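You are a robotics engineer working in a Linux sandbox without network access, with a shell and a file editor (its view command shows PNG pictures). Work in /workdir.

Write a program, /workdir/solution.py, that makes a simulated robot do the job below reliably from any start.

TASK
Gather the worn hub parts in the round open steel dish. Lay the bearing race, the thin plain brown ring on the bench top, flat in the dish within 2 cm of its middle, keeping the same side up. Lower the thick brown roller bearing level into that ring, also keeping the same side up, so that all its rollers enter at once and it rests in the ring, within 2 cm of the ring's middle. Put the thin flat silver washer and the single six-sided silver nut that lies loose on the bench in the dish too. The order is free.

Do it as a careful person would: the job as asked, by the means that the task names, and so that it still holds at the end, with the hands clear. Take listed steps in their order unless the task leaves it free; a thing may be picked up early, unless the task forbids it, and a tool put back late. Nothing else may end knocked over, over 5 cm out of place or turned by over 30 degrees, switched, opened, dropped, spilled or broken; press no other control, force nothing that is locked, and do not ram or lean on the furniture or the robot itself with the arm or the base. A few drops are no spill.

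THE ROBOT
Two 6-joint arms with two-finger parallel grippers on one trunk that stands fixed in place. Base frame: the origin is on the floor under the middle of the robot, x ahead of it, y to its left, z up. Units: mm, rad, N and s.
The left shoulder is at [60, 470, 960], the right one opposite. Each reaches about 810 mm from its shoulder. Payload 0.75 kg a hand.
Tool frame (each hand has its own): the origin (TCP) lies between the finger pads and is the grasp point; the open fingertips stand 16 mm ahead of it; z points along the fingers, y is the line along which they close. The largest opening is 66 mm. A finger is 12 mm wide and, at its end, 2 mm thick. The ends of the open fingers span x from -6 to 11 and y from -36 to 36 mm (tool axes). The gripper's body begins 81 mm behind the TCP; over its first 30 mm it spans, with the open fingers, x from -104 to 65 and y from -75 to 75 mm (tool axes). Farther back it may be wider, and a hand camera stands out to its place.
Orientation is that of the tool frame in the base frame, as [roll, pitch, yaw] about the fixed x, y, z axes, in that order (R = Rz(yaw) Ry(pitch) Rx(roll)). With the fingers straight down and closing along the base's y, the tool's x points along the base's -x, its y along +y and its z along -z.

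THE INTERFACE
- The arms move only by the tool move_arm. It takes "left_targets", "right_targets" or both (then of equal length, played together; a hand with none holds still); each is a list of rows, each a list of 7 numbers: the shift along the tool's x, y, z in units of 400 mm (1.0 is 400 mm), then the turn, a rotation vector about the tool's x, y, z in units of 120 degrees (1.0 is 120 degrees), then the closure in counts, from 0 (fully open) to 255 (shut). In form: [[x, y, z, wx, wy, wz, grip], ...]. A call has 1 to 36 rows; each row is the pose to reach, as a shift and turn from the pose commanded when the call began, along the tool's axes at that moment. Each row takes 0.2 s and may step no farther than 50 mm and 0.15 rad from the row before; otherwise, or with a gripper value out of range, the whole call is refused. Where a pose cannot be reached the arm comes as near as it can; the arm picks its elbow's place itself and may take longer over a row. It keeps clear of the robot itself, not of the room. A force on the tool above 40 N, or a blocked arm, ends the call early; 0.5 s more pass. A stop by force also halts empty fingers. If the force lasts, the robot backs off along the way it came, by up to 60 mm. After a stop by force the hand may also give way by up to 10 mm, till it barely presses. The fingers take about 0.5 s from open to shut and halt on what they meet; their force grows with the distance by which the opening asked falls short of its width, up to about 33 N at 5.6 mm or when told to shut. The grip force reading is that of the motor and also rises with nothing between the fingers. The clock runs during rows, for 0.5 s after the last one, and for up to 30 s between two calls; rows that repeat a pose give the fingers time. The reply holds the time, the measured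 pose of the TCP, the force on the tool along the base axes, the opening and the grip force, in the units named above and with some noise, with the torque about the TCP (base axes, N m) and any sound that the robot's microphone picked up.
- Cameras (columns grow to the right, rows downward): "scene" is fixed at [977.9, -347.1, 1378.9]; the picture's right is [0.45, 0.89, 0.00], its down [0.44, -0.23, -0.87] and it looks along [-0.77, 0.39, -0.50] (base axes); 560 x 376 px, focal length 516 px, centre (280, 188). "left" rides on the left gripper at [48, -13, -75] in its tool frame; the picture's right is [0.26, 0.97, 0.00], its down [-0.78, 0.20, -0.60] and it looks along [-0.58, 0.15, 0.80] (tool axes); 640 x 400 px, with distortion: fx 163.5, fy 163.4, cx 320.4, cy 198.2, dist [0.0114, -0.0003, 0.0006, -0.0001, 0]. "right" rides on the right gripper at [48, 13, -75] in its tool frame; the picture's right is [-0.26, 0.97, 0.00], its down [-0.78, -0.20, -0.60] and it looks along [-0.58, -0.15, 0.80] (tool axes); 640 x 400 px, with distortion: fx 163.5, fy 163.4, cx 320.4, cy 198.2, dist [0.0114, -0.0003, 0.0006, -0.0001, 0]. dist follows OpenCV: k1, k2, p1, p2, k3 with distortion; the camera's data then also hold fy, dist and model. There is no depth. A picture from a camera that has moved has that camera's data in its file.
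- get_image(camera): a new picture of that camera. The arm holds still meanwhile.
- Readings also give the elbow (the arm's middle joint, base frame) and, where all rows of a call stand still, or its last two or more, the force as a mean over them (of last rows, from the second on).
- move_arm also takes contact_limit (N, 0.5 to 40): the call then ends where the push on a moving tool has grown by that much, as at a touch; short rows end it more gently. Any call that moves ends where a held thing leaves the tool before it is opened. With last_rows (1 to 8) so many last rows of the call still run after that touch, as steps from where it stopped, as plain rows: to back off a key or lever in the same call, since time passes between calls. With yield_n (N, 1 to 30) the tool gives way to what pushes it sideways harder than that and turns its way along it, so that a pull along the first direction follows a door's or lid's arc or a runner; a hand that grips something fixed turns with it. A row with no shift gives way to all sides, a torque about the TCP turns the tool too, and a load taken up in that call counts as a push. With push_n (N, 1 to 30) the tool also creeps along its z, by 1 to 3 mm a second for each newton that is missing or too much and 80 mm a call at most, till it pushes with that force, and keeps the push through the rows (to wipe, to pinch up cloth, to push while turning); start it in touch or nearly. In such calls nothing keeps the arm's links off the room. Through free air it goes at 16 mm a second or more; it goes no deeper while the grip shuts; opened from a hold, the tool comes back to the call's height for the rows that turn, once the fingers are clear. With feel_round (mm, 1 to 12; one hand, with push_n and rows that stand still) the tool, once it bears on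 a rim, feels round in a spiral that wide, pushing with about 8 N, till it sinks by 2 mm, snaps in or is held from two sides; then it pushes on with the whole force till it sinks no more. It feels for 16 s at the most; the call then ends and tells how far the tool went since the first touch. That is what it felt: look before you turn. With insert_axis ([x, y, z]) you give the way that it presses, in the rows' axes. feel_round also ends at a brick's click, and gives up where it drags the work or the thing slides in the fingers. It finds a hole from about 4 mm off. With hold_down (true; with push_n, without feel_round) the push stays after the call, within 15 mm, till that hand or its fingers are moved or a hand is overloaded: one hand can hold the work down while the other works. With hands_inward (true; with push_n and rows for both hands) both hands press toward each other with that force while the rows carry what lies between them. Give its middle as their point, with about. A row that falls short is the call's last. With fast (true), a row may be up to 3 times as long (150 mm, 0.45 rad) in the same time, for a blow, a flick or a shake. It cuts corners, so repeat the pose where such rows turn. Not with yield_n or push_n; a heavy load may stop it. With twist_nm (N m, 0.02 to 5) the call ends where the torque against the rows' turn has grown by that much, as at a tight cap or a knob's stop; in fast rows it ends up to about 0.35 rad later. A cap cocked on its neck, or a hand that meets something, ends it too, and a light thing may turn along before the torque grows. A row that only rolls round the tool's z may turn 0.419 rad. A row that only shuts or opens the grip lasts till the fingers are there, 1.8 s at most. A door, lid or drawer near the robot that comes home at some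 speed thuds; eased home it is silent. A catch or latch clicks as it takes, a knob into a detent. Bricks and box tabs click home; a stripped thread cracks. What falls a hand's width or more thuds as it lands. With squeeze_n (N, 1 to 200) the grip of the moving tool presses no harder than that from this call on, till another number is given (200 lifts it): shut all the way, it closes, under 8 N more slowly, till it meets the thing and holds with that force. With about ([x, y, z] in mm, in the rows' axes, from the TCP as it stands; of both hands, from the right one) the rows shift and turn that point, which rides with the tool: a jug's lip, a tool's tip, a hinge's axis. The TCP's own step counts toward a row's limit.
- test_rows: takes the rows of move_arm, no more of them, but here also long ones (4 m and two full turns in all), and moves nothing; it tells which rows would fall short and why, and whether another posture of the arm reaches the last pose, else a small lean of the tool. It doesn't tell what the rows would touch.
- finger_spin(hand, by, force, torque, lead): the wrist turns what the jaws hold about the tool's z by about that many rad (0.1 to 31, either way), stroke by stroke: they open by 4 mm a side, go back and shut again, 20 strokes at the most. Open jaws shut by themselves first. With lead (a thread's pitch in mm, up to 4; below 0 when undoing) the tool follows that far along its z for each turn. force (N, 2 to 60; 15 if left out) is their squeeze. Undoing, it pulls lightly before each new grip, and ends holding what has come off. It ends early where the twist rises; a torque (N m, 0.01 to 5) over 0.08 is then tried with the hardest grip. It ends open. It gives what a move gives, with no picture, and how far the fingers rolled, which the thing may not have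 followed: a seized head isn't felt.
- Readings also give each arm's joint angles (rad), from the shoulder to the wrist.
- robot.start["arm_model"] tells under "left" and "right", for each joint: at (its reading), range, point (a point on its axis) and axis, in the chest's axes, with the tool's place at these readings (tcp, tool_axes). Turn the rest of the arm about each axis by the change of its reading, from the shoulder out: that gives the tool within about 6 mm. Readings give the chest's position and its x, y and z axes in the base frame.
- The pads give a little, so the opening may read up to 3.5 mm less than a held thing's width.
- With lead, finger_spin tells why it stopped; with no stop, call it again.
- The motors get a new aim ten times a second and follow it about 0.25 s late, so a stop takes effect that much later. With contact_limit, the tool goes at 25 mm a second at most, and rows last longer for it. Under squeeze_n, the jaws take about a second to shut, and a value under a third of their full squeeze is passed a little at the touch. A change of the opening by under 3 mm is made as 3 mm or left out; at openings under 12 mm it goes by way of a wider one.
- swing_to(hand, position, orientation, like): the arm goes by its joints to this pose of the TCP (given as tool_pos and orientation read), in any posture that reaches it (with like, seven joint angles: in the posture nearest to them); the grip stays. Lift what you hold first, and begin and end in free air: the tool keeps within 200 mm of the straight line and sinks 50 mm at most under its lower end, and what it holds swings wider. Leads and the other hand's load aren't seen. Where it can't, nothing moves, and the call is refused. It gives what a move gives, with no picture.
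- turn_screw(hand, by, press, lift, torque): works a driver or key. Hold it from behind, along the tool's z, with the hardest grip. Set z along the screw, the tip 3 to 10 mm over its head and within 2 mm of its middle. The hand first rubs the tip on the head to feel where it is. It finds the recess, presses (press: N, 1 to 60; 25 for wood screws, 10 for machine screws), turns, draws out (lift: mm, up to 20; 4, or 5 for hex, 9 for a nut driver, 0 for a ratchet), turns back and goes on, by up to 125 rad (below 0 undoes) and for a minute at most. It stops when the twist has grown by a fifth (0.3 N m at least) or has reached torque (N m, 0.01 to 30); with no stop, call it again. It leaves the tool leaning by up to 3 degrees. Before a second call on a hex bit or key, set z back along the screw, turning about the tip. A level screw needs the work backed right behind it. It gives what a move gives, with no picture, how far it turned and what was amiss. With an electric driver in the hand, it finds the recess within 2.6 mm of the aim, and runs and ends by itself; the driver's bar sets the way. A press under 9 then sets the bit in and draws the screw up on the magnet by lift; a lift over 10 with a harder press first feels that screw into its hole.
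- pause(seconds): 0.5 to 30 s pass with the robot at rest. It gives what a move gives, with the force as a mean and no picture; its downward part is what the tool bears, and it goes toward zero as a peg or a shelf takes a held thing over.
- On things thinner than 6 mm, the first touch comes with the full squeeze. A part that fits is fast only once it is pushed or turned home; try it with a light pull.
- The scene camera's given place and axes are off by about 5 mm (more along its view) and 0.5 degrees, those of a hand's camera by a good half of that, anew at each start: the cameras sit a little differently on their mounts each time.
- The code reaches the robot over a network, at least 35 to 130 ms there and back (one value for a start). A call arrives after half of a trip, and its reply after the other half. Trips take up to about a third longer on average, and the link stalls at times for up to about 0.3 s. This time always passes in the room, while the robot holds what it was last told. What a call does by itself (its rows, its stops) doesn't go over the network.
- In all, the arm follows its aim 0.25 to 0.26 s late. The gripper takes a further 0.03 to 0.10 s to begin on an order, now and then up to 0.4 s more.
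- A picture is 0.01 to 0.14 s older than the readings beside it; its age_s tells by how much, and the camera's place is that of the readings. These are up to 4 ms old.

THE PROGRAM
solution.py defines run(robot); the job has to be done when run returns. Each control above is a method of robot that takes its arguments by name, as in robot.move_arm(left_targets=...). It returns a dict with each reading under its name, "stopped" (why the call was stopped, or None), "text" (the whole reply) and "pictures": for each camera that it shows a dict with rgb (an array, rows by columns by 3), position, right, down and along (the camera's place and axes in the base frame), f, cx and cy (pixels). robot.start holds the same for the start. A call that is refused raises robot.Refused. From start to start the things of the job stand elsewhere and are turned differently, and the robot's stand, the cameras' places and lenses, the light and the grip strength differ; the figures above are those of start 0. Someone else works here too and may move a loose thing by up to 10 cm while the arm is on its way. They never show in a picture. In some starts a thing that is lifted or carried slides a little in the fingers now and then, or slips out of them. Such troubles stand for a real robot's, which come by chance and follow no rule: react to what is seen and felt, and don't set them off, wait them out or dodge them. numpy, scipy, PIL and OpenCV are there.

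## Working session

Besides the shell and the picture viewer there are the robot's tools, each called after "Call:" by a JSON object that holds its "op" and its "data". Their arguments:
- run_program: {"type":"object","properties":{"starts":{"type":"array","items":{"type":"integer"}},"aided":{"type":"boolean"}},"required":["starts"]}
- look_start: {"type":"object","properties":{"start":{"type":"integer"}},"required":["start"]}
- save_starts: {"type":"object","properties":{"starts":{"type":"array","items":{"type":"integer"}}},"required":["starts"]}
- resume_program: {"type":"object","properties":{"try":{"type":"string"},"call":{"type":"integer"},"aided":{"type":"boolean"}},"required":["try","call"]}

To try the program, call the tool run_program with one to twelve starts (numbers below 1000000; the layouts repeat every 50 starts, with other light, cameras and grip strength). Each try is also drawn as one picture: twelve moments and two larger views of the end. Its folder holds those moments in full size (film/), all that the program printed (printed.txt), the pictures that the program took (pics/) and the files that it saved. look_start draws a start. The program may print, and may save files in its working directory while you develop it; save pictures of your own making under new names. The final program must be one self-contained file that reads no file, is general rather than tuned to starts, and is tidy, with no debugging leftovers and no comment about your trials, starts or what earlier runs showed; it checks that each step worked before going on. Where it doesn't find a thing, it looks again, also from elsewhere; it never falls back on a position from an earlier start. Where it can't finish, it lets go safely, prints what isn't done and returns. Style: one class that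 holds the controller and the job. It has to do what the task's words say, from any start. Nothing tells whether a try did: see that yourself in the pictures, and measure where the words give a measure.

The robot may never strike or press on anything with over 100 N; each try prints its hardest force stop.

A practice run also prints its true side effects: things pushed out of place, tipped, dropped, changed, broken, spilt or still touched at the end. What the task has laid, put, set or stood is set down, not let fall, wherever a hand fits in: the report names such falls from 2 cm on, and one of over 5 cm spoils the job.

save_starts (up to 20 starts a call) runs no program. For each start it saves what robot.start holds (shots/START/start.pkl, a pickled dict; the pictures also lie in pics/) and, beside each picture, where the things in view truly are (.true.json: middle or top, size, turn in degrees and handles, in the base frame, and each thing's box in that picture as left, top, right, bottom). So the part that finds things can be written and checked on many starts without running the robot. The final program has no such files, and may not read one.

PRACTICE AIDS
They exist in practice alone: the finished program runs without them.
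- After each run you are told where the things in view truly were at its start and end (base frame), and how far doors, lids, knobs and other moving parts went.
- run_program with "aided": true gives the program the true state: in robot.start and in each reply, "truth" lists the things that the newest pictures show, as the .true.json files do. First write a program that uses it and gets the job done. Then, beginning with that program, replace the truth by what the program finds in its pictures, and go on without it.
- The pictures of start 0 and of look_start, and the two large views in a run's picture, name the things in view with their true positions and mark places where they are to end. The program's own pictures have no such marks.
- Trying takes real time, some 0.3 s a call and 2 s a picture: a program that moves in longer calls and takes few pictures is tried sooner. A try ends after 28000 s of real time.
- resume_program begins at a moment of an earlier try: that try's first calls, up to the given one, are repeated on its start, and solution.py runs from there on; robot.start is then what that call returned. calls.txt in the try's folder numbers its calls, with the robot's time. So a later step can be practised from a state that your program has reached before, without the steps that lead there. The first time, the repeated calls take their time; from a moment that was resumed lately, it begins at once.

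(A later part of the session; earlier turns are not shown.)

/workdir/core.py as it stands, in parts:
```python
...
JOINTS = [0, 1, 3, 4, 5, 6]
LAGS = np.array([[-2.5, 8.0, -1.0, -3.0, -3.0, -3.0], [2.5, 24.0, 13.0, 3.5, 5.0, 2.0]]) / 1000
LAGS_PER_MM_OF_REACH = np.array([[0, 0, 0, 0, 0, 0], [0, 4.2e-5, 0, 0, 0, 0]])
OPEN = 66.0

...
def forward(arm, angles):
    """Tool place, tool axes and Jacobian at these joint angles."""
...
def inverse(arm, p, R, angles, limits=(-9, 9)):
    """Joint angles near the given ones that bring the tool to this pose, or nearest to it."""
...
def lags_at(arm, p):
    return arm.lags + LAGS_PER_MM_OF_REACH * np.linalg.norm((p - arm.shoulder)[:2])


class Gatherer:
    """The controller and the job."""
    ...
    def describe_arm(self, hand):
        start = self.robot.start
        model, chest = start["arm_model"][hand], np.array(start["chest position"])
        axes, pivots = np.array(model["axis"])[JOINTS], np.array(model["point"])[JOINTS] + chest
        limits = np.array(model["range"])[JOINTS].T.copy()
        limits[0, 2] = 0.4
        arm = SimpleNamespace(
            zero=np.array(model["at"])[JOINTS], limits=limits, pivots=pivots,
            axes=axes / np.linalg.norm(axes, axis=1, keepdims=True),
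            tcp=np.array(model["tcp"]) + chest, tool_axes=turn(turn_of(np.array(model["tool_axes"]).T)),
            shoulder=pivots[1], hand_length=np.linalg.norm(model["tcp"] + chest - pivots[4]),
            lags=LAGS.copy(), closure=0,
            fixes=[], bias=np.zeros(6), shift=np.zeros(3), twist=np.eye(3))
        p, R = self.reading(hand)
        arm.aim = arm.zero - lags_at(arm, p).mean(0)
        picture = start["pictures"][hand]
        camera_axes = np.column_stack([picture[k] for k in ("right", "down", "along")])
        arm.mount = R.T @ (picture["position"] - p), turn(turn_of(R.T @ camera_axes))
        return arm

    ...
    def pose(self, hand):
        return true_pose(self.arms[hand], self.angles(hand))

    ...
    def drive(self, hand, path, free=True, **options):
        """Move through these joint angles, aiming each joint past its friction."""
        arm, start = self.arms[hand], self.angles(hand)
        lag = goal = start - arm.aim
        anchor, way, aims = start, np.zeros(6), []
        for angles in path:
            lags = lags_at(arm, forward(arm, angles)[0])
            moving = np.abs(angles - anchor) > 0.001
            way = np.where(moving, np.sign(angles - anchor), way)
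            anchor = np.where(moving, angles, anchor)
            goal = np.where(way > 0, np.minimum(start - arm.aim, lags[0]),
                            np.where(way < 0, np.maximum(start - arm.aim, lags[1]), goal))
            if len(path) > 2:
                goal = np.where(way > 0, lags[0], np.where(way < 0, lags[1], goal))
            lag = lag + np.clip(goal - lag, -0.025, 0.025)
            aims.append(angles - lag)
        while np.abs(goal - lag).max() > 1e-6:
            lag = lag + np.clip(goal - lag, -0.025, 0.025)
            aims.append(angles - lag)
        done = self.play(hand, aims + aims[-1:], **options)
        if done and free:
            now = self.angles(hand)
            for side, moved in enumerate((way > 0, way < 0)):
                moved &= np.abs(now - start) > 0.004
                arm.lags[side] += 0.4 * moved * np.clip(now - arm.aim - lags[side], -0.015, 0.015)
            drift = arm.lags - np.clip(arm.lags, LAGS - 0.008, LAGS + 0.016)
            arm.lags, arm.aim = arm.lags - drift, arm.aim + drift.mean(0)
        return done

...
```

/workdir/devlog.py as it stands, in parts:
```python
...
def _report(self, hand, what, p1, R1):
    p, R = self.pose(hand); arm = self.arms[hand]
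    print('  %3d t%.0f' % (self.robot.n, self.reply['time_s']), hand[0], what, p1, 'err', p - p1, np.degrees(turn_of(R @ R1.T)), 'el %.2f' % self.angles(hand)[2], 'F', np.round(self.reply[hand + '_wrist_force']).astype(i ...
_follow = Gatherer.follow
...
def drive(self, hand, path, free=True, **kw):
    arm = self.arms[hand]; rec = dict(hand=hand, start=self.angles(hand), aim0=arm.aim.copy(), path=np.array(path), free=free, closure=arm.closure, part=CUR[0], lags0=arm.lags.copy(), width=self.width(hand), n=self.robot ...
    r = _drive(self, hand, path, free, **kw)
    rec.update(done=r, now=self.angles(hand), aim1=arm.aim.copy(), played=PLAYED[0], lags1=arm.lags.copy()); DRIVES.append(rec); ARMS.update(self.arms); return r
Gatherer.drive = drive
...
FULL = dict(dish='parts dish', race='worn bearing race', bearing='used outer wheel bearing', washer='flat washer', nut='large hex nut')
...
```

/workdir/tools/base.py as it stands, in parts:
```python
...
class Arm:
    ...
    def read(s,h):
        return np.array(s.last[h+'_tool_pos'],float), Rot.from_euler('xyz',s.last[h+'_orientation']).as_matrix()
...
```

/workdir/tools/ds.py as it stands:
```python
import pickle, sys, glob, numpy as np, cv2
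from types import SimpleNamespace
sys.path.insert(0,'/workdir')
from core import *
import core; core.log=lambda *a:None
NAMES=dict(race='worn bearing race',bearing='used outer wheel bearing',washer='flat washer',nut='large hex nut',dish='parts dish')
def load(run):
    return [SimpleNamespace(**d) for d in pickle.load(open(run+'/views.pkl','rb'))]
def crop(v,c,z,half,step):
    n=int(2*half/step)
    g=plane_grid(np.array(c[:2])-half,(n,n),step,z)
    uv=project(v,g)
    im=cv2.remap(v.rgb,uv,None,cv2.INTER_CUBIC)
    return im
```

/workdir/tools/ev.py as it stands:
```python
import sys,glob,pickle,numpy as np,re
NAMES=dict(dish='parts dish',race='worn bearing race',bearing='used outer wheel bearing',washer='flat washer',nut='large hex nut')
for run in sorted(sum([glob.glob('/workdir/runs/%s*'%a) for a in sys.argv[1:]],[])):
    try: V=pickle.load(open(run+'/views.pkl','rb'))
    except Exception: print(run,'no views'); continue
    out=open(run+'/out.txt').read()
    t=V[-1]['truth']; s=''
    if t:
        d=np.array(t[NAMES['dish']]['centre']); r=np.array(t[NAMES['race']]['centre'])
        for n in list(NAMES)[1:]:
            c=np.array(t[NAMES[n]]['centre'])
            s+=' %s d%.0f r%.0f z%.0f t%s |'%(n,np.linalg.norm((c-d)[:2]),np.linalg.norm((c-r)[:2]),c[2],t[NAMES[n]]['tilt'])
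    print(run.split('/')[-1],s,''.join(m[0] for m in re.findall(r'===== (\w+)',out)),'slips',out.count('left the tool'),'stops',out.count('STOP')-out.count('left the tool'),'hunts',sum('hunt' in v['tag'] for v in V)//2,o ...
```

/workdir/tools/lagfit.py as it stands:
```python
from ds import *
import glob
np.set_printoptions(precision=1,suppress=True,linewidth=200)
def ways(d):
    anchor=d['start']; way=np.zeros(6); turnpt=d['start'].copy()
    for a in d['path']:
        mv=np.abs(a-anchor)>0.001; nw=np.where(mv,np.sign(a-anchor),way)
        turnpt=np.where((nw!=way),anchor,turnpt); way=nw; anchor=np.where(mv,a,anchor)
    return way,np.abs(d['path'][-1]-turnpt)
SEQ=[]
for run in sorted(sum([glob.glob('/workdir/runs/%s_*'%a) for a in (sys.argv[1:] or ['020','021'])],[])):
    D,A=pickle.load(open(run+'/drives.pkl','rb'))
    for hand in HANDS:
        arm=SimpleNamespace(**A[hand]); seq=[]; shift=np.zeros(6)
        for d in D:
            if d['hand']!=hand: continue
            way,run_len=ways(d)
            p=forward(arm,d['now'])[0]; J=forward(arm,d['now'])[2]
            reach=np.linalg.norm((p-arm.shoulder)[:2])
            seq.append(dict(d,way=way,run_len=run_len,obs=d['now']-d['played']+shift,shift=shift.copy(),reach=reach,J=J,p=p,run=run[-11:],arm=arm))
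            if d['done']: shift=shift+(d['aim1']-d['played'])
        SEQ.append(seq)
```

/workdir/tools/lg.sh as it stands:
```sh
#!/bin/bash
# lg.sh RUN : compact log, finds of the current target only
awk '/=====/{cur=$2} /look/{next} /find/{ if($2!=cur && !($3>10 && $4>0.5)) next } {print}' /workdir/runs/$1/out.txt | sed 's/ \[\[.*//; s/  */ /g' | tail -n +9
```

```bash
cd /workdir/tools && cat > lagopt.py <<'E'
from lagfit import *
from scipy.optimize import minimize
def sim(L0,slope,a,b,short,leak=0,detail=False):
    out=[]
    for seq in SEQ:
        L=L0.copy()
        for d in seq:
            if not d['done'] or not d['free']: continue
            mv=(np.abs(d['now']-d['start'])>0.004)&(d['way']!=0); side=(d['way']<0).astype(int); j=np.arange(6)
            pred=(L+slope*(d['reach']-0))[side,j]; e=np.where(mv,d['obs']-pred,0)
            out.append(np.r_[d['J'][:3]@e,len(d['path'])>2,d['closure']==255])
            e=np.clip(e,-0.015,0.015)*np.where(d['run_len']<0.03,short,1)
            L[side,j]+=a*e; L[1-side,j]+=b*e
            w=(L[1]-L[0])-(L0[1]-L0[0]); L[1]-=leak*w/2; L[0]+=leak*w/2
    o=np.array(out); 
    if detail:
        for nm,m in (('long',o[:,3]>0),('long held',(o[:,3]>0)&(o[:,4]>0)),('short',o[:,3]==0)):
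            x=o[m]; print('  ',nm,len(x),'z mean %.1f sd %.1f min %.1f max %.1f xy rms %.2f'%(x[:,2].mean(),x[:,2].std(),x[:,2].min(),x[:,2].max(),np.sqrt((x[:,:2]**2).sum(1).mean())))
    return np.sqrt((o[:,:3]**2).sum(1).mean())
print('now',sim(LAGS,LAGS_PER_MM_OF_REACH,.4,0,1,detail=True))
for a,b in ((.3,.15),(.3,.25),(.2,.15),(.4,.2),(.2,.2),(.15,.1)): print(a,b,sim(LAGS,LAGS_PER_MM_OF_REACH,a,b,1))
def un(x):
    L=LAGS+x[:12].reshape(2,6)/1000; S=LAGS_PER_MM_OF_REACH.copy(); S[:,1:3]+=x[12:16].reshape(2,2)*1e-5; L[:,1:3]-=x[12:16].reshape(2,2)*1e-5*550
    return L,S,x[16]/10,x[17]/10,x[18]/3
r=minimize(lambda x:sim(*un(x))+0.002*(x[:16]**2).sum(),np.r_[np.zeros(16),3,1.5,3],method='L-BFGS-B',options=dict(maxiter=25,eps=1e-3))
L,S,a,b,sh=un(r.x); print(L*1000,S*1e5,a,b,sh,sim(L,S,a,b,sh,detail=True))
E
time python3 lagopt.py
```

```text
   long 341 z mean -1.0 sd 2.8 min -11.0 max 8.3 xy rms 1.77
   long held 96 z mean -2.7 sd 2.7 min -11.0 max 3.2 xy rms 1.70
   short 128 z mean -0.5 sd 2.4 min -6.8 max 6.7 xy rms 1.25
now 3.2959343243377193
0.3 0.15 3.0825831287808625
0.3 0.25 3.0050903888646143
0.2 0.15 3.1183409526473658
0.4 0.2 3.069115106295621
0.2 0.2 3.1053453379089375
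0.15 0.1 3.2510218928623216
   long 341 z mean -0.5 sd 1.8 min -8.3 max 5.5 xy rms 1.53
   long held 96 z mean -1.0 sd 1.9 min -8.3 max 5.5 xy rms 1.50
   short 128 z mean -0.0 sd 2.0 min -4.4 max 5.5 xy rms 1.14
[[-2.4 -1.1 -8.3 -2.  -2.2 -3. ]
 [ 2.1  9.8  9.3  2.9  4.3  2. ]] [[0.  2.1 1.6 0.  0.  0. ]
 [0.  7.1 1.1 0.  0.  0. ]] 0.30397491926687736 0.2699828417765512 0.817105227899709 2.381473959901891
real	0m8.473s
user	0m10.981s
sys	0m0.036s
```

```bash
cd /workdir/tools && cat > lagopt2.py <<'E'
from lagfit import *
def T(arm,q):
    p,R,_=forward(arm,q); M=np.eye(4); M[:3,:3]=R; M[:3,3]=p; return M
def ik(arm,M,q): return inverse(arm,M[:3,3],M[:3,:3],q)
L0=np.array([[-2.5,-1,-8.5,-2,-2.5,-3],[2.5,10,9.5,3,4.5,2]])/1000
S=np.array([[0,2.1,1.5,0,0,0],[0,7.1,1.1,0,0,0]])*1e-5
def sim(ga,gl,gs=0):
    out=[]
    for seq in SEQ:
        if not seq: continue
        arm=seq[0]['arm']; E=np.eye(4); L=L0.copy()   # E maps recorded aim frame to the simulated one
        for d in seq:
            if not d['done']:
                E=T(arm,d['now']-(L+S*d['reach']).mean(0))@np.linalg.inv(T(arm,d['aim1'])); continue
            aim=ik(arm,E@T(arm,d['played']),d['played'])
            if d['free']:
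                mv=(np.abs(d['now']-d['start'])>0.004)&(d['way']!=0); side=(d['way']<0).astype(int); j=np.arange(6)
                e=np.where(mv,d['now']-aim-(L+S*d['reach'])[side,j],0)
                out.append(np.r_[d['J'][:3]@e,len(d['path'])>2,d['closure']==255])
                e=np.clip(e,-0.015,0.015); aim=aim+ga*e; L+=gl*e; L[side,j]+=gs*e
            E=T(arm,aim)@np.linalg.inv(T(arm,d['aim1']))
    o=np.array(out); s=''
    for nm,m in (('long',o[:,3]>0),('held',(o[:,3]>0)&(o[:,4]>0)),('short',o[:,3]==0)):
        x=o[m]; s+=' | %s z %.1f+-%.1f [%.1f %.1f] xy %.2f'%(nm,x[:,2].mean(),x[:,2].std(),x[:,2].min(),x[:,2].max(),np.sqrt((x[:,:2]**2).sum(1).mean()))
    print(ga,gl,gs,'%.2f'%np.sqrt((o[:,:3]**2).sum(1).mean()),s)
for a in ((.3,0),(0,.3),(.15,.15),(.2,0),(.4,0),(.3,0,.05)): sim(*a)
E
time python3 lagopt2.py
```

```text
0.3 0 0 2.28  | long z -0.5+-1.8 [-10.3 6.3] xy 1.36 | held z -0.9+-2.1 [-10.3 6.3] xy 1.40 | short z 0.1+-2.0 [-5.5 5.4] xy 1.03
0 0.3 0 2.48  | long z -0.6+-1.9 [-8.4 5.9] xy 1.57 | held z -1.0+-2.0 [-8.4 5.9] xy 1.53 | short z -0.0+-2.0 [-4.8 5.4] xy 1.16
0.15 0.15 0 2.34  | long z -0.5+-1.8 [-10.4 6.2] xy 1.42 | held z -0.9+-2.1 [-10.4 6.2] xy 1.44 | short z 0.0+-2.0 [-5.0 5.2] xy 1.07
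0.2 0 0 2.31  | long z -0.6+-1.8 [-9.5 6.7] xy 1.34 | held z -1.0+-2.1 [-9.5 6.7] xy 1.36 | short z 0.1+-2.0 [-5.0 4.9] xy 1.02
0.4 0 0 2.31  | long z -0.4+-1.8 [-11.0 6.0] xy 1.39 | held z -0.8+-2.1 [-11.0 6.0] xy 1.46 | short z 0.2+-2.0 [-5.9 6.2] xy 1.03
0.3 0 0.05 2.27  | long z -0.5+-1.8 [-10.6 5.8] xy 1.37 | held z -0.9+-2.0 [-10.6 5.8] xy 1.42 | short z 0.2+-2.0 [-5.7 6.0] xy 1.01
real	0m2.329s
user	0m2.437s
sys	0m0.044s
```

```bash
cd /workdir/tools && sed -i 's/^                e=np.clip(e,-0.015,0.015); aim=aim+ga/                if V and abs(out[-1][2])>4.5: print(d["run"],d["hand"],d["n"],d["part"],d["closure"],len(d["path"]),out[-1][:3],1000*e,d["way"],1000*d["run_len"][1:3])\n&/; s/^def sim(ga,gl,gs=0)/def sim(ga,gl,gs=0,V=0)/; $d' lagopt2.py && echo "sim(.3,0,0,1)" >> lagopt2.py && python3 lagopt2.py
```

```text
020_start50 left 67 race 255 2 [0.7 0.  5.4] [  0.6   0.  -17.   -6.4  12.3   5.1] [-1.  0. -1.  1.  1. -1.] [ 0.3 15.2]
020_start50 left 106 bearing 255 9 [-0.6  1.2 -5.7] [ 1.2  1.4 12.5 -6.1 -4.6  3. ] [-1. -1.  1. -1.  1.  1.] [122.6  96.8]
021_start54 left 32 washer 255 1 [-1.4  1.2 -5.5] [ 0.   0.  15.2  0.  -4.8  0. ] [ 1.  0.  1. -1. -1. -1.] [0.  1.7]
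021_start54 left 54 nut 255 3 [ -1.1   1.  -10.3] [  0.    0.   31.1   0.  -25.   -5.8] [ 0.  1.  1.  0. -1. -1.] [  3.8 118.5]
021_start61 left 21 washer 100 1 [ 0.2 -1.   5.1] [  0.7   0.  -16.7   0.   13.6  -0.8] [ 1.  0. -1.  0.  1. -1.] [0. 9.]
021_start62 right 65 race 255 1 [ 0.2 -0.5 -4.8] [-0.2  4.4  6.8 -2.3 -5.3  6.2] [ 1. -1.  1. -1. -1.  1.] [15.  28.2]
021_start66 left 27 washer 135 7 [ 0.1 -0.  -6.5] [ 0.   5.  10.2  0.  -7.8  0. ] [ 0. -1.  1.  0.  1.  0.] [186.6 126.4]
021_start66 left 78 race 255 1 [ 0.4 -0.3 -4.6] [ -1.1  14.1 -13.1   3.8  11.1  -4.5] [-1. -1.  1.  1. -1. -1.] [25.4 33.8]
021_start75 left 25 washer 255 13 [ 1.4 -0.4  6.3] [ -0.9  -2.  -11.    0.   -0.   -1.4] [-1.  1. -1. -1. -1.  1.] [496.6 702. ]
0.3 0 0 2.28  | long z -0.5+-1.8 [-10.3 6.3] xy 1.36 | held z -0.9+-2.1 [-10.3 6.3] xy 1.40 | short z 0.1+-2.0 [-5.5 5.4] xy 1.03
```

```bash
cd /workdir && python3 - <<'E'
import glob,re,numpy as np
W=[]
for f in sorted(glob.glob('/workdir/runs/01[5-8]_*/out.txt')+glob.glob('/workdir/runs/02*/out.txt')):
    for h in 'lr':
        x=[eval(l[l.index('[['):]) for l in open(f) if '[[' in l and re.search(r' %s (to|nu) '%h,l)]
        if len(x)>25:
            x=np.array(x)[15:]; W.append((x[:,:,1]-x[:,:,0]).mean(0))
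W=np.array(W); print(len(W),W.mean(0),W.std(0),np.sort(W[:,0]).round(),np.sort(W[:,1]).round())
E
```

```text
40 [13.19200102 15.62047237] [4.09354135 2.78888977] [ 2.  5.  6.  7.  7.  8.  8.  9. 11. 11. 11. 12. 12. 13. 13. 13. 13. 14.
 14. 14. 14. 15. 15. 15. 15. 15. 15. 16. 16. 16. 16. 16. 16. 16. 17. 17.
 17. 19. 20. 20.] [10. 11. 11. 11. 12. 12. 13. 13. 13. 13. 14. 14. 14. 14. 14. 15. 15. 15.
 15. 16. 16. 16. 16. 16. 16. 17. 17. 17. 17. 17. 17. 18. 18. 19. 19. 20.
 20. 20. 20. 20.]
```

```bash
cd /workdir && python3 - <<'E'
s=open('core.py').read()
def rep(a,b):
    global s
    assert s.count(a)==1,(a,s.count(a)); s=s.replace(a,b)
rep('''LAGS = np.array([[-2.5, 8.0, -1.0, -3.0, -3.0, -3.0], [2.5, 24.0, 13.0, 3.5, 5.0, 2.0]]) / 1000
LAGS_PER_MM_OF_REACH = np.array([[0, 0, 0, 0, 0, 0], [0, 4.2e-5, 0, 0, 0, 0]])
''','''LAGS = 1e-3 * np.array([[-2.5, -1.0, -8.5, -2.0, -2.5, -3.0], [2.5, 10.0, 9.5, 3.0, 4.5, 2.0]])
LAGS_PER_MM_OF_REACH = 1e-5 * np.array([[0, 2.1, 1.5, 0, 0, 0], [0, 7.1, 1.1, 0, 0, 0]])
''')
rep("    return arm.lags + LAGS_PER","    return LAGS + LAGS_PER")
rep('''            lags=LAGS.copy(), closure=0,
            fixes=[], bias''','''            closure=0, fixes=[], bias''')
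rep('''            for side, moved in enumerate((way > 0, way < 0)):
                moved &= np.abs(now - start) > 0.004
                arm.lags[side] += 0.4 * moved * np.clip(now - arm.aim - lags[side], -0.015, 0.015)
            drift = arm.lags - np.clip(arm.lags, LAGS - 0.008, LAGS + 0.016)
            arm.lags, arm.aim = arm.lags - drift, arm.aim + drift.mean(0)
''','''            moved = (way != 0) & (np.abs(now - start) > 0.004)
            surplus = now - arm.aim - np.where(way > 0, *lags)
            arm.aim = arm.aim + 0.3 * moved * np.clip(surplus, -0.015, 0.015)
''')
open('core.py','w').write(s)
d=open('devlog.py').read()
d=d.replace(", np.round(1000 * arm.lags[:, 1:3].T).astype(int).tolist())",")").replace("lags0=arm.lags.copy(), ","").replace(", lags1=arm.lags.copy()","")
open('devlog.py','w').write(d)
E
grep -n "lags" core.py devlog.py | grep "arm.lags"; cat core.py devlog.py > solution.py; python3 -c "import solution"
```

```text
(no output)
```

Call:
{"op": "run_program", "data": {"starts": [104], "aided": true}}

```text
start 104: the program ran to its end; ended at 170 s after 100 calls; force stops 0; side effects: none; picture: runs/022_start104/film.png
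truly, at the start (base frame, mm): worn bearing race middle [500.0, 160.0, 907.0], turned -90.0 degrees; dish top [583.0, 12.0, 914.0], turned 116.0 degrees; used outer wheel bearing middle [532.0, -249.0, 908.0], turned -83.0 degrees; flat washer middle [386.0, 111.0, 901.0], turned -29.0 degrees; parts dish middle [583.0, 12.0, 921.0], turned 116.0 degrees; large hex nut middle [420.0, -50.0, 905.0], turned -90.0 degrees
truly, at the end (base frame, mm): worn bearing race middle [582.0, 1.0, 921.0], turned -37.0 degrees; dish top [581.0, 12.0, 914.0], turned 113.0 degrees; used outer wheel bearing middle [583.0, 1.0, 927.0], turned -27.0 degrees; flat washer middle [551.0, 45.0, 915.0], turned -30.0 degrees; parts dish middle [581.0, 12.0, 921.0], turned 113.0 degrees; large hex nut middle [619.0, 37.0, 919.0], turned -16.0 degrees; short socket middle [654.0, -466.0, 917.0], turned -107.0 degrees; short socket middle [649.0, -486.0, 917.0], turned -131.0 degrees; short socket middle [643.0, -506.0, 917.0], turned -111.0 degrees; short socket middle [660.0, -445.0, 917.0], turned -139.0 degrees; short socket middle [668.0, -424.0, 918.0], turned -35.0 degrees; short socket middle [675.0, -400.0, 918.0], turned -109.0 degrees; short socket middle [683.0, -374.0, 918.0], turned -105.0 degrees; short socket middle [691.0, -346.0, 918.0], turned -103.0 degrees; socket tray middle [704.0, -368.0, 919.0], turned -105.0 degrees; deep socket middle [719.0, -392.0, 935.0], turned -85.0 degrees
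truly, parts that move: universal joint head turns from -28 (shut) to 28 (open) degrees: 13 at the start, 13 to 13 on the way, 13 at the end; cordless ratchet trigger slides from 0 (shut) to 4 (open) mm: -0 at the start, -0 to -0 on the way, -0 at the end; hand ratchet reverse lever turns from -30 (shut) to 30 (open) degrees: -30 at the start, -30 to -30 on the way, -30 at the end; hand ratchet drive square turns from 0 (shut) to 360 (open) degrees: -0 at the start, -0 to -0 on the way, -0 at the end
All parts are in the dish.
```

```bash
cd /workdir && python3 tools/ev.py 022; tools/lg.sh 022_start104 | cut -c1-140 | sed -n 6,200p; python3 - <<'E'
import glob,pickle,numpy as np
for r in sorted(glob.glob('/workdir/runs/022_*')):
    V=pickle.load(open(r+'/views.pkl','rb'))
    last=None
    for v in V:
        t=v.get('truth',{}).get('parts dish')
        if not t: continue
        c=np.array(t['centre'])
        if last is not None and np.linalg.norm(c-last)>0.5: print(r.split('/')[-1],v['call'],v['tag'],last,c,round(np.linalg.norm(c-last)))
        last=c
E
```

```text
022_start104  race d11 r0 z921 t0 | bearing d11 r1 z927 t6 | washer d45 r54 z915 t0 | nut d45 r52 z919 t0 | wnrb slips 0 stops 0 hunts 0 All parts are in the dish.
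 ===== washer 1 False
 plan washer 23.24 ('left', array([ 6., 27.]), '0.2 21.5')
 16 t34 l to [ 384.6 111. 1020.7] err [ 0.7 -0.3 1. ] [-0.1 -0. -0.1] el 1.21 F [-14 15 -8] w 65.9 0.0
 find washer 7 1.22 [385.5 110. 900. ] 0.00
 18 t37 l to [388.8 106.4 944.3] err [-0.1 -0.1 -0. ] [-0.1 -0.1 -0.2] el 1.39 F [ 2 -2 7] w 65.9 0.1
 find washer 7 1.27 [385.4 110. 900. ] 0.00
 21 t41 l to [388.7 106.4 920.3] err [-0.6 -0.1 0.1] [ 0.1 0. -0.1] el 1.43 F [ 2 -2 6] w 40.0 0.1
 22 t43 l to [388.7 106.4 912.3] err [-0. -0.5 4.9] [-0.2 -0. 0.2] el 1.44 F [ 3 -6 18] w 40.0 0.0
 closed 24.10 29.00 [2.7 1.8 0.9]
 24 t46 l to [435.3 90.1 978.4] err [0.6 0.5 0.6] [ 0.1 -0.1 -0.1] el 1.17 F [-17 16 -6] w 24.1 28.9
 25 t49 l to [551.1 42.6 978.4] err [-0.1 0.6 0.8] [-0.1 0. -0.2] el 0.62 F [-26 22 -8] w 24.1 29.0
 27 t51 l to [551.1 42.6 951.4] err [-0.2 0.3 -2. ] [ 0.3 -0. 0. ] el 0.75 F [ 29 -24 4] w 24.1 28.8
 29 t54 l to [551.1 42.6 940.9] err [ 0.1 -0.1 1.6] [ 0.2 -0.2 -0.1] el 0.77 F [ 26 -23 3] w 24.1 29.2
 before [ 0.1 -0.1 -0.9]
 30 t55 l to [551.2 42.4 939.5] err [-0.1 0.1 0.1] [-0. 0. -0.] el 0.78 F [ 27 -23 3] w 24.1 28.9
 31 t56 l to [551.2 42.4 936.6] err [ 0.1 -0. -1.3] [-0.2 0.2 -0. ] el 0.79 F [-18 14 -2] w 24.1 29.1
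 down [ 0.2 -0.2 -8.2]
 33 t60 l to [ 520.7 68.8 1038.6] err [ 0.8 -0.2 0.2] [-0.1 -0.1 -0.1] el 0.80 F [ 24 -20 7] w 31.0 0.1
 find washer 7 0.60 [551.3 43.8 914. ] 0.00
 ===== nut 1 False
 plan nut 25.65 ('left', array([45., 45.]), '2.4 23.3')
 36 t67 l to [ 424.2 -5.2 1003.4] err [-0. 0.4 0.6] [ 0.3 -0.2 -0. ] el 1.16 F [-17 14 -4] w 65.9 0.1
 find nut 7 1.09 [419.6 -51.4 900. ] 0.00
 38 t70 l to [420. -47.3 947.1] err [-0.4 -0.3 1. ] [ 0.3 -0.3 -0.3] el 1.10 F [-16 17 -1] w 65.9 0.0
 find nut 7 1.07 [419.6 -51.4 900. ] 0.00
 41 t74 l to [420. -47.3 919.1] err [ 0.3 -0.5 0.5] [-0.3 -0.1 -0.2] el 1.15 F [ 4 -3 6] w 38.2 0.2
 closed 18.00 29.20 [ 0.6 -0.5 0. ]
 43 t77 l to [425.5 -45.7 980.1] err [ 0.8 0.1 -1.3] [0.1 0. 0.2] el 1.05 F [-1 0 -9] w 18.0 29.4
 44 t81 l to [615.3 35.6 980.1] err [-0.9 0.4 0.2] [-0.2 0.5 -0.1] el 0.58 F [-26 24 -6] w 18.0 28.8
 46 t83 l to [615.3 35.6 947.1] err [ 0.1 0. -7.2] [-0.1 0.4 0.1] el 0.72 F [-7 7 0] w 18.0 29.0
 47 t84 l nu [615.3 35.6 947.1] err [-1.1 -1.8 0.8] [0.1 0.2 0.5] el 0.69 F [-23 21 -5] w 18.0 28.4
 48 t85 l nu [615.3 35.6 947.1] err [ 0. -0.8 1.1] [ 0.2 0.2 -0. ] el 0.69 F [-8 8 1] w 18.0 28.6
 find dish 125 0.53 [580.4 11.7 900. ] 0.00
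 50 t87 l to [615.3 35.6 936.6] err [-0.2 0.7 -1.4] [ 0.1 0.1 -0.1] el 0.74 F [ 28 -26 1] w 18.0 29.5
 before [-0.2 0.7 -3.9]
 51 t89 l to [615.2 36.3 932.2] err [ 1. -0.3 0.7] [-0.3 -0.4 -0.1] el 0.75 F [10 -8 9] w 18.0 29.0
 down [ 0.8 0.5 -6.2]
 53 t93 l to [ 575.3 49.3 1024.7] err [ 0.3 0.5 -0. ] [-0.1 0.1 0.1] el 0.88 F [ 23 -21 2] w 27.0 0.0
 find nut 7 0.79 [619.4 35.5 914. ] 0.00
 ===== race 1 False
 plan race 9.90 ('left', array([45., 45.]), '2.4 7.5')
 56 t99 l to [ 517.3 211.4 1003.4] err [-0.6 0.3 -0.1] [ 0.5 -0.3 -0.1] el 1.54 F [-18 4 -3] w 65.9 0.1
 find race 7 0.88 [500. 159.4 900. ] 0.00
 58 t102 l to [528. 170.6 948.6] err [0.3 0. 0.3] [ 0.2 -0.1 -0.1] el 1.51 F [-15 6 2] w 65.9 0.0
 find race 7 0.83 [499.9 159.4 900. ] 0.00
 61 t105 l to [527.9 170.6 920.6] err [0. 0.1 0.8] [ 0.3 -0.3 -0.1] el 1.55 F [4 1 6] w 24.1 0.1
 closed 6.80 28.40 [-0.1 -0.5 0. ]
 63 t109 l to [527.9 170.1 981.6] err [ 0. 1.2 -3.7] [0.4 0.3 0.3] el 1.46 F [ -1 0 -10] w 6.8 29.4
 64 t112 l to [586.6 31.2 981.6] err [-1.1 0.2 -0.3] [-0.4 0.1 -0.3] el 0.86 F [-20 22 -5] w 6.8 29.2
 grip race 0.53 [-1.5 2. 1.3] [-0.4 0.6 0. ]
 66 t114 l to [587.1 28.8 941.5] err [-0.7 -1. -0.2] [0. 0.4 0.1] el 0.93 F [ 2 -2 5] w 6.8 29.2
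 grip race 0.60 [ 1.3 -1. -0.8] [-1.1 -0.1 -0. ]
 68 t117 l to [586.1 29.9 932.4] err [ 0.3 -1.3 2.1] [-0.6 0. 0.1] el 0.96 F [ 7 -7 7] w 6.8 28.4
 before [ 0.3 -1.3 -0.4]
 69 t118 l to [586.4 28.5 931.4] err [ 0.7 -0.6 3.2] [-0.1 -0.5 -0.2] el 0.96 F [ 11 -12 9] w 6.8 28.5
 down [ 1. -2. -0.2]
 71 t122 l to [ 546. 44.1 1023.4] err [ 1. -0.2 2.5] [-0.4 0.1 0.3] el 1.06 F [ 18 -17 1] w 13.0 0.1
 find race 7 0.84 [579.7 -0.3 914. ] 0.00
 ===== bearing 1 False
 plan bearing 7.82 ('right', array([45., 45.]), '2.4 5.4')
 74 t129 l to [ 330. 400. 1100.] err [ 0.3 -0.3 -1.4] [ 0.2 -0.1 -0.2] el 1.79 F [13 -4 6] w 65.9 0.1
 75 t132 r to [ 487.3 -238.9 1003.4] err [-1.3 -0.2 1. ] [0.2 0.1 0.2] el 1.73 F [-11 -11 -2] w 65.9 0.1
 find bearing 7 0.77 [ 532.1 -250.8 900. ] 0.00
 77 t135 r to [ 528.3 -249.8 954.1] err [ 0.6 -0.4 1.1] [0.3 0.1 0.2] el 1.71 F [-13 -8 0] w 65.9 0.0
 find bearing 7 0.85 [ 532. -250.7 900. ] 0.00
 80 t139 r to [ 528.2 -249.6 926.1] err [-0.3 0. 0.6] [ 0.3 -0.2 0. ] el 1.75 F [2 1 6] w 65.9 0.1
 closed 55.40 29.00 [-0.6 0. 0.1]
 82 t143 r to [ 546. -157.1 987.1] err [-0.1 1. -2. ] [-0.2 0.3 -0.2] el 1.47 F [-15 -11 -3] w 55.4 28.8
 83 t146 r to [576.8 -2.9 987.1] err [ 0.2 -0.5 -1.9] [-0.2 0. -0.2] el 0.77 F [-24 -20 -6] w 55.4 29.0
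 grip bearing 0.65 [-2.1 -0.2 1.2] [-0.7 0.4 -0. ]
 85 t148 r to [578.3 -2. 957.4] err [ 0. 0.6 -2.4] [-0.1 0.1 0.1] el 0.85 F [-8 -6 1] w 55.4 28.7
 grip bearing 0.71 [ 0.4 0. -0.3] [0.4 0.3 0. ]
 87 t150 r nu [577.9 -2.6 953.7] err [ 2. -2.4 -2.3] [-0.8 0.4 -0.4] el 0.86 F [-17 -15 -3] w 55.4 28.5
 88 t151 r nu [577.9 -2.6 953.7] err [-0.4 1.5 0.4] [-0.3 0.8 0.4] el 0.84 F [-12 -10 -1] w 55.4 28.8
 89 t152 r nu [577.9 -2.6 953.7] err [1.2 0. 0.3] [-0.6 0.6 -0.1] el 0.84 F [3 1 3] w 55.4 29.1
 90 t153 r nu [577.9 -2.6 953.7] err [ 0.4 0.9 -0.1] [-0.5 0.5 -0.1] el 0.84 F [4 1 5] w 55.4 29.0
 91 t154 r nu [577.9 -2.6 953.7] err [-0.6 1.6 -1.7] [-0.5 0.8 0.4] el 0.84 F [-2 -1 2] w 55.4 29.0
 92 t156 r to [577.9 -2.6 940.2] err [ 1.3 -0.6 5.2] [ 0.2 -0.4 -0. ] el 0.90 F [23 20 1] w 55.4 28.9
 before [ 1.3 -0.6 2.7]
 93 t157 r to [579.2 -3.2 942.4] err [0.2 0.1 2.8] [ 0.3 -0.3 -0.1] el 0.91 F [1 3 7] w 55.4 28.7
 down [ 1.5 -0.4 2.6]
 95 t161 r to [ 547.2 -31.9 1032.5] err [ 0.5 -0.6 1.4] [ 0.1 -0.2 -0.1] el 1.03 F [21 18 3] w 65.5 0.1
 98 t165 r to [ 523.7 -77. 1040. ] err [ 0.6 -0.5 -0.3] [ 0.1 -0.1 -0.1] el 0.77 F [-23 -15 -11] w 65.5 0.2
 find race 125 0.51 [582.8 -0.1 914. ] 0.00
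 find bearing 7 0.62 [583.2 -0.7 919.3] 4.88
 100 t170 r to [ 330. -400. 1100.] err [-1.3 -0.2 0.5] [-0.6 -0.1 -0.2] el 1.78 F [12 4 5] w 65.5 0.0
All parts are in the dish.
022_start104 35 confirm washer [583.  12. 921.] [581.  12. 921.] 2
022_start104 55 confirm nut [581.  12. 921.] [581.  13. 921.] 1
022_start104 73 confirm race [581.  13. 921.] [581.  12. 921.] 1
```

```bash
cd /workdir && cat > probe.py <<'E'


def probe(g, what):
    if CUR[0] != 'bearing': return
    r = g.robot.get_image(camera=g.active)
    t = g.robot.truth; b, c = t[FULL['bearing']], t[FULL['race']]
    print('   PROBE', what, 'bearing', b['centre'], 'tilt', b['tilt'], b.get('foot_top_z'), 'race', c['centre'], c['tilt'], 'hand', g.pose(g.active).p)
_bd = Gatherer.bear_down
def bear_down(self, hand, lowest, step=3.0):
    probe(self, 'before'); _bd(self, hand, lowest, step); probe(self, 'pressed')
Gatherer.bear_down = bear_down
_bo = Gatherer.back_off
def back_off(self, hand):
    probe(self, 'opened'); _bo(self, hand); probe(self, 'away')
Gatherer.back_off = back_off
E
cat core.py devlog.py probe.py > solution.py; python3 - <<'E'
import pickle
V=pickle.load(open('/workdir/runs/022_start104/views.pkl','rb'))
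print(V[-1]['truth']['used outer wheel bearing'])
E
for r in runs/01[5-8]_* runs/02*; do echo -n "$r "; grep -E "before|down " $r/out.txt | tail -2 | tr -s ' ' | tr '\n' ' '; grep "grip bearing" $r/out.txt | tail -2 | tr -s ' '| cut -d' ' -f5- | tr '\n' ' '; grep "plan bearing" $r/out.txt | tail -1 | grep -o "array(\[[0-9]*" | tr '\n' ' '; python3 tools/ev.py $(basename $r) | grep -o "bearing d[^|]*" | head -1; done
```

```text
{'name': 'used outer wheel bearing', 'centre': [583.0, 1.0, 927.0], 'size': [57.0, 56.0, 17.0], 'yaw': -27.0, 'tilt': 6, 'foot_top_z': [915.0, 939.0]}
runs/015_start18  down [1.5 1.2 1.9]  down [ 0.5 -0.5 1.3] [-0. 0.2 -0.3] [ 0.2 1. -0. ] [-0. -0.1 0. ] [-0.4 0.1 -0. ] array([6 bearing d14 r0 z926 t1 
runs/015_start19  down [0.4 1.4 1.3]  down [1. 1.9 2.6] [-0.7 -0. -0.1] [ 0.4 -0.2 0. ] [0.3 0.2 0.1] [ 0. -1.2 0. ] array([20 bearing d17 r0 z926 t2 
runs/015_start20  down [0.3 2. 0.4]  down [ 0. -0.3 3. ] [-0.3 0.1 1.3] [-0.4 -0.5 -0. ] [-0.1 -0.1 -0. ] [-0.3 0.3 -0. ] array([6 bearing d12 r0 z927 t2 
runs/015_start21  down [ 1.1 1.4 -0.2]  down [0.6 0.1 3.2] [-0.5 -0.3 1.3] [-1.1 -0.9 -0. ] [ 0.2 0.2 -0.2] [0.7 0.4 0. ] array([27 bearing d3 r0 z926 t2 
runs/015_start22  down [-0.6 1.5 -0.4]  down [-0.2 1.5 1.6] [-0.7 -0.1 0.1] [ 0.1 -0.2 0. ] [-0.6 0.2 0.6] [-0.4 -0.2 -0. ] array([20 bearing d13 r0 z926 t1 
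runs/015_start23  down [0.3 1.2 0.6]  down [0.3 0.2 3.4] [-0.9 -0. 1.1] [-0.7 -0.5 -0. ] [-0.8 -0. 0.6] [-0.7 0.8 -0. ] array([13 bearing d4 r0 z926 t2 
runs/016_start0  down [ 1.2 1.9 -0.4]  down [ 0.6 -0.6 0.7] [-1.6 0. -1.2] [-0.1 0.1 -0. ] [0. 0. 0.1] [ 0.1 -0.3 -0. ] array([39 bearing d6 r0 z926 t0 
runs/016_start24  down [1.5 1.8 3.4]  down [ 1.8 -0.8 0.7] [-3. 0.5 -1.4] [1.1 2.4 0. ] [ 0. -0.1 0.1] [-0.4 -0.2 -0. ] array([27 bearing d11 r0 z926 t0 
runs/016_start25  down [ 0.1 0.9 -3.6]  down [0.5 0.2 1.3] [-2. 0.2 -0.1] [0.4 0.4 0. ] [ 0.3 -0. -0. ] [ 0.2 -0.3 0. ] array([39 bearing d7 r0 z926 t1 
runs/016_start26  down [0.2 0.4 2.2]  down [1.1 1.3 2.9] [-1.9 0.4 -1.5] [1.7 1.1 0. ] [-1.3 0.3 1.2] [0.9 0. 0. ] array([20 bearing d13 r0 z926 t2 
runs/016_start27  down [ 1.1 -0.1 -0.1]  down [1.9 1. 0.9] [-0.9 0.2 0. ] [0.3 0. 0. ] [ 0.3 0.1 -0. ] [ 0.4 -1.2 0. ] array([20 bearing d9 r0 z926 t1 
runs/016_start28  down [ 0.2 -0.1 -1.1]  down [1.3 1.4 2.3] [-0.7 -0.2 1.2] [-0.7 -0.8 -0. ] [-0.2 -0.2 0.2] [-0.4 0.3 -0. ] array([33 bearing d11 r0 z927 t3 
runs/016_start29  down [ 1.8 -0.1 -0.1]  down [0.2 0.6 2. ] [-1.5 0. -0.5] [-0.9 -0.8 -0. ] [ 0.1 0. -0.1] [0.6 0.3 0. ] array([6 bearing d11 r0 z926 t0 
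runs/016_start4  down [-0.2 0.4 -0.3]  down [-0.3 1.7 1.4] [-3.4 0.2 -2. ] [ 1.4 -0. 0. ] [ 0.4 0.1 -0.1] [ 0.4 -0.2 0. ] array([45 bearing d13 r0 z926 t1 
runs/017_start16  before [0.1 1.3 1.8]  down [0.1 1.4 1.9] [-1.4 0.2 1.3] [0.2 0.7 0. ] [-1.3 0.3 1.3] [0.3 0.3 0. ] array([50 bearing d5 r0 z926 t2 
runs/017_start17  before [0.8 0.4 1.8]  down [1.8 1.2 1.5] [-0.1 -0. 0.1] [-0.4 -0.9 -0. ] [-0.2 -0.1 0.2] [-0.1 0.1 0. ] array([27 bearing d7 r0 z926 t1 
runs/017_start25  before [0.8 1.2 2.2]  down [1.2 1.6 2.2] [-1.8 -0. 0.4] [-0.5 0.1 -0. ] [-0.2 0.1 -0. ] [0.4 0.8 0. ] array([45 bearing d4 r1 z927 t2 
runs/017_start4  before [0.8 0.8 6.5]  down [1.6 1.6 6.2] [-2.5 0.2 4.4] [-0.2 -0.3 -0. ] [ 1.3 -0.2 -0.5] [0.2 0.4 0. ] array([45 bearing d9 r0 z927 t4 
runs/018_start50  before [ 0.6 -1.1 2.7]  down [ 1.3 -1.6 2.5] [-0. 0. -0.] [ 0.2 0.1 -0. ] [ 0.4 0. -0.1] [ 0.1 -0.1 0. ] array([39 bearing d4 r0 z926 t3 
runs/018_start54  before [0.4 0.8 3. ]  down [1.4 1. 2.8] [-1.2 -0.1 0.2] [-0.3 0.1 -0. ] [-0.1 -0.1 -0. ] [-0.2 0.7 0. ] array([45 bearing d11 r0 z927 t2 
runs/018_start55  before [1.6 0.9 1.7]  down [2.1 1.2 1.6] [-0.1 0.1 0.7] [ 0.2 -0.4 0. ] [-0.2 -0.2 -0.1] [-1. 0. -0.] array([20 bearing d13 r1 z927 t2 
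runs/018_start59  before [0.7 1.1 4.4]  down [0.7 1.1 4.4] [0.2 0.1 1.9] [ 0.1 -0.5 0. ] [-0.6 0.3 0.7] [ 0.4 0.2 -0. ] array([6 bearing d16 r1 z927 t3 
runs/018_start65  before [0.5 0.4 1.3]  down [0.5 0.4 1.2] [-0. 0.2 0. ] [-0.2 -1. 0. ] [-0.3 -0. 0.2] [ 0.3 0.5 -0. ] array([6 bearing d11 r0 z926 t1 
runs/018_start70  before [0.1 0.4 0.1]  down [ 0.5 0.7 -0.4] [ 0. 0.1 -2.2] [ 0.3 -0.7 -0. ] [-0.8 -0.1 0.7] [-0.7 0.2 -0. ] array([6 bearing d10 r0 z926 t1 
runs/018_start74  before [1.3 0.5 4.2]  down [2.2 1.7 4.3] [-0.5 -0.4 2. ] [-0.7 -0.5 -0. ] [-0.4 0.2 0.2] [0.5 0.3 0. ] array([39 bearing d8 r0 z927 t1 
runs/018_start76  before [-0.2 0.9 0.2]  down [ 0.1 0.9 -0.3] [-0.3 0.3 -0.8] [ 0.3 -1. 0. ] [-0.4 0. -0.5] [0.3 1.1 0. ] array([6 bearing d13 r0 z926 t1 
runs/020_start50  before [ 2. -0.6 1.5]  down [ 2. -0.6 1.4] [-2.8 0.1 0.2] [-0.1 0.1 -0. ] [ 0.4 0.1 -0.1] [ 0.2 -0.1 0. ] array([39 bearing d6 r0 z926 t1 
runs/021_start0  before [ 0.6 -1.2 1.1]  down [ 1.2 -1.4 0.9] [-1.7 0.2 -2.7] [ 0.5 -0.6 -0. ] [-0.5 -0.1 0.2] [-0.1 0.3 0. ] array([39 bearing d7 r0 z926 t1 
runs/021_start27  before [1.9 0.7 1.3]  down [3.1 2. 1.1] [0.6 0.3 0.6] [0.4 0.5 0. ] [ 0.4 -0.2 0.1] [-0.3 -1.3 -0. ] array([20 bearing d15 r0 z926 t1 
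runs/021_start54  before [0.1 0.8 4.3]  down [0.6 1.2 3.9] [-0.2 0.2 1.6] [ 0.3 -1. -0. ] [-0.4 -0. -0. ] [0. 1.3 0. ] array([45 bearing d9 r1 z927 t3 
runs/021_start61  before [-0.8 1. 0.9]  down [-0.2 1.7 0.5] [-1.8 -0.2 -2.1] [-1.3 -0.8 -0. ] [ 0.2 0. -0. ] [0.1 0.1 0. ] array([39 bearing d9 r1 z926 t1 
runs/021_start62  before [-0.4 0.2 1.6]  down [-0.1 0.7 1.5] [ 1.2 -0.1 0.1] [ 0.2 -0.7 0. ] [0.1 0.1 0.1] [0.5 0.1 0. ] array([20 bearing d10 r0 z926 t1 
runs/021_start66  before [1. 1.2 3.9]  down [1.5 1.7 3.7] [-1.2 0.1 0.6] [0.4 0.2 0. ] [-0. -0. -0.] [-0. 0. -0.] array([45 bearing d6 r0 z926 t3 
runs/021_start75  before [0.6 1.8 3.1]  down [1.1 2.4 2.9] [-1.2 0.1 1.3] [-0.1 0.2 -0. ] [ 0.6 0.1 -0.5] [0.7 0.1 0. ] array([45 bearing d7 r0 z926 t2 
runs/022_start104  before [ 1.3 -0.6 2.7]  down [ 1.5 -0.4 2.6] [-2.1 -0.2 1.2] [-0.7 0.4 -0. ] [ 0.4 0. -0.3] [0.4 0.3 0. ] array([45 bearing d11 r1 z927 t6 
```

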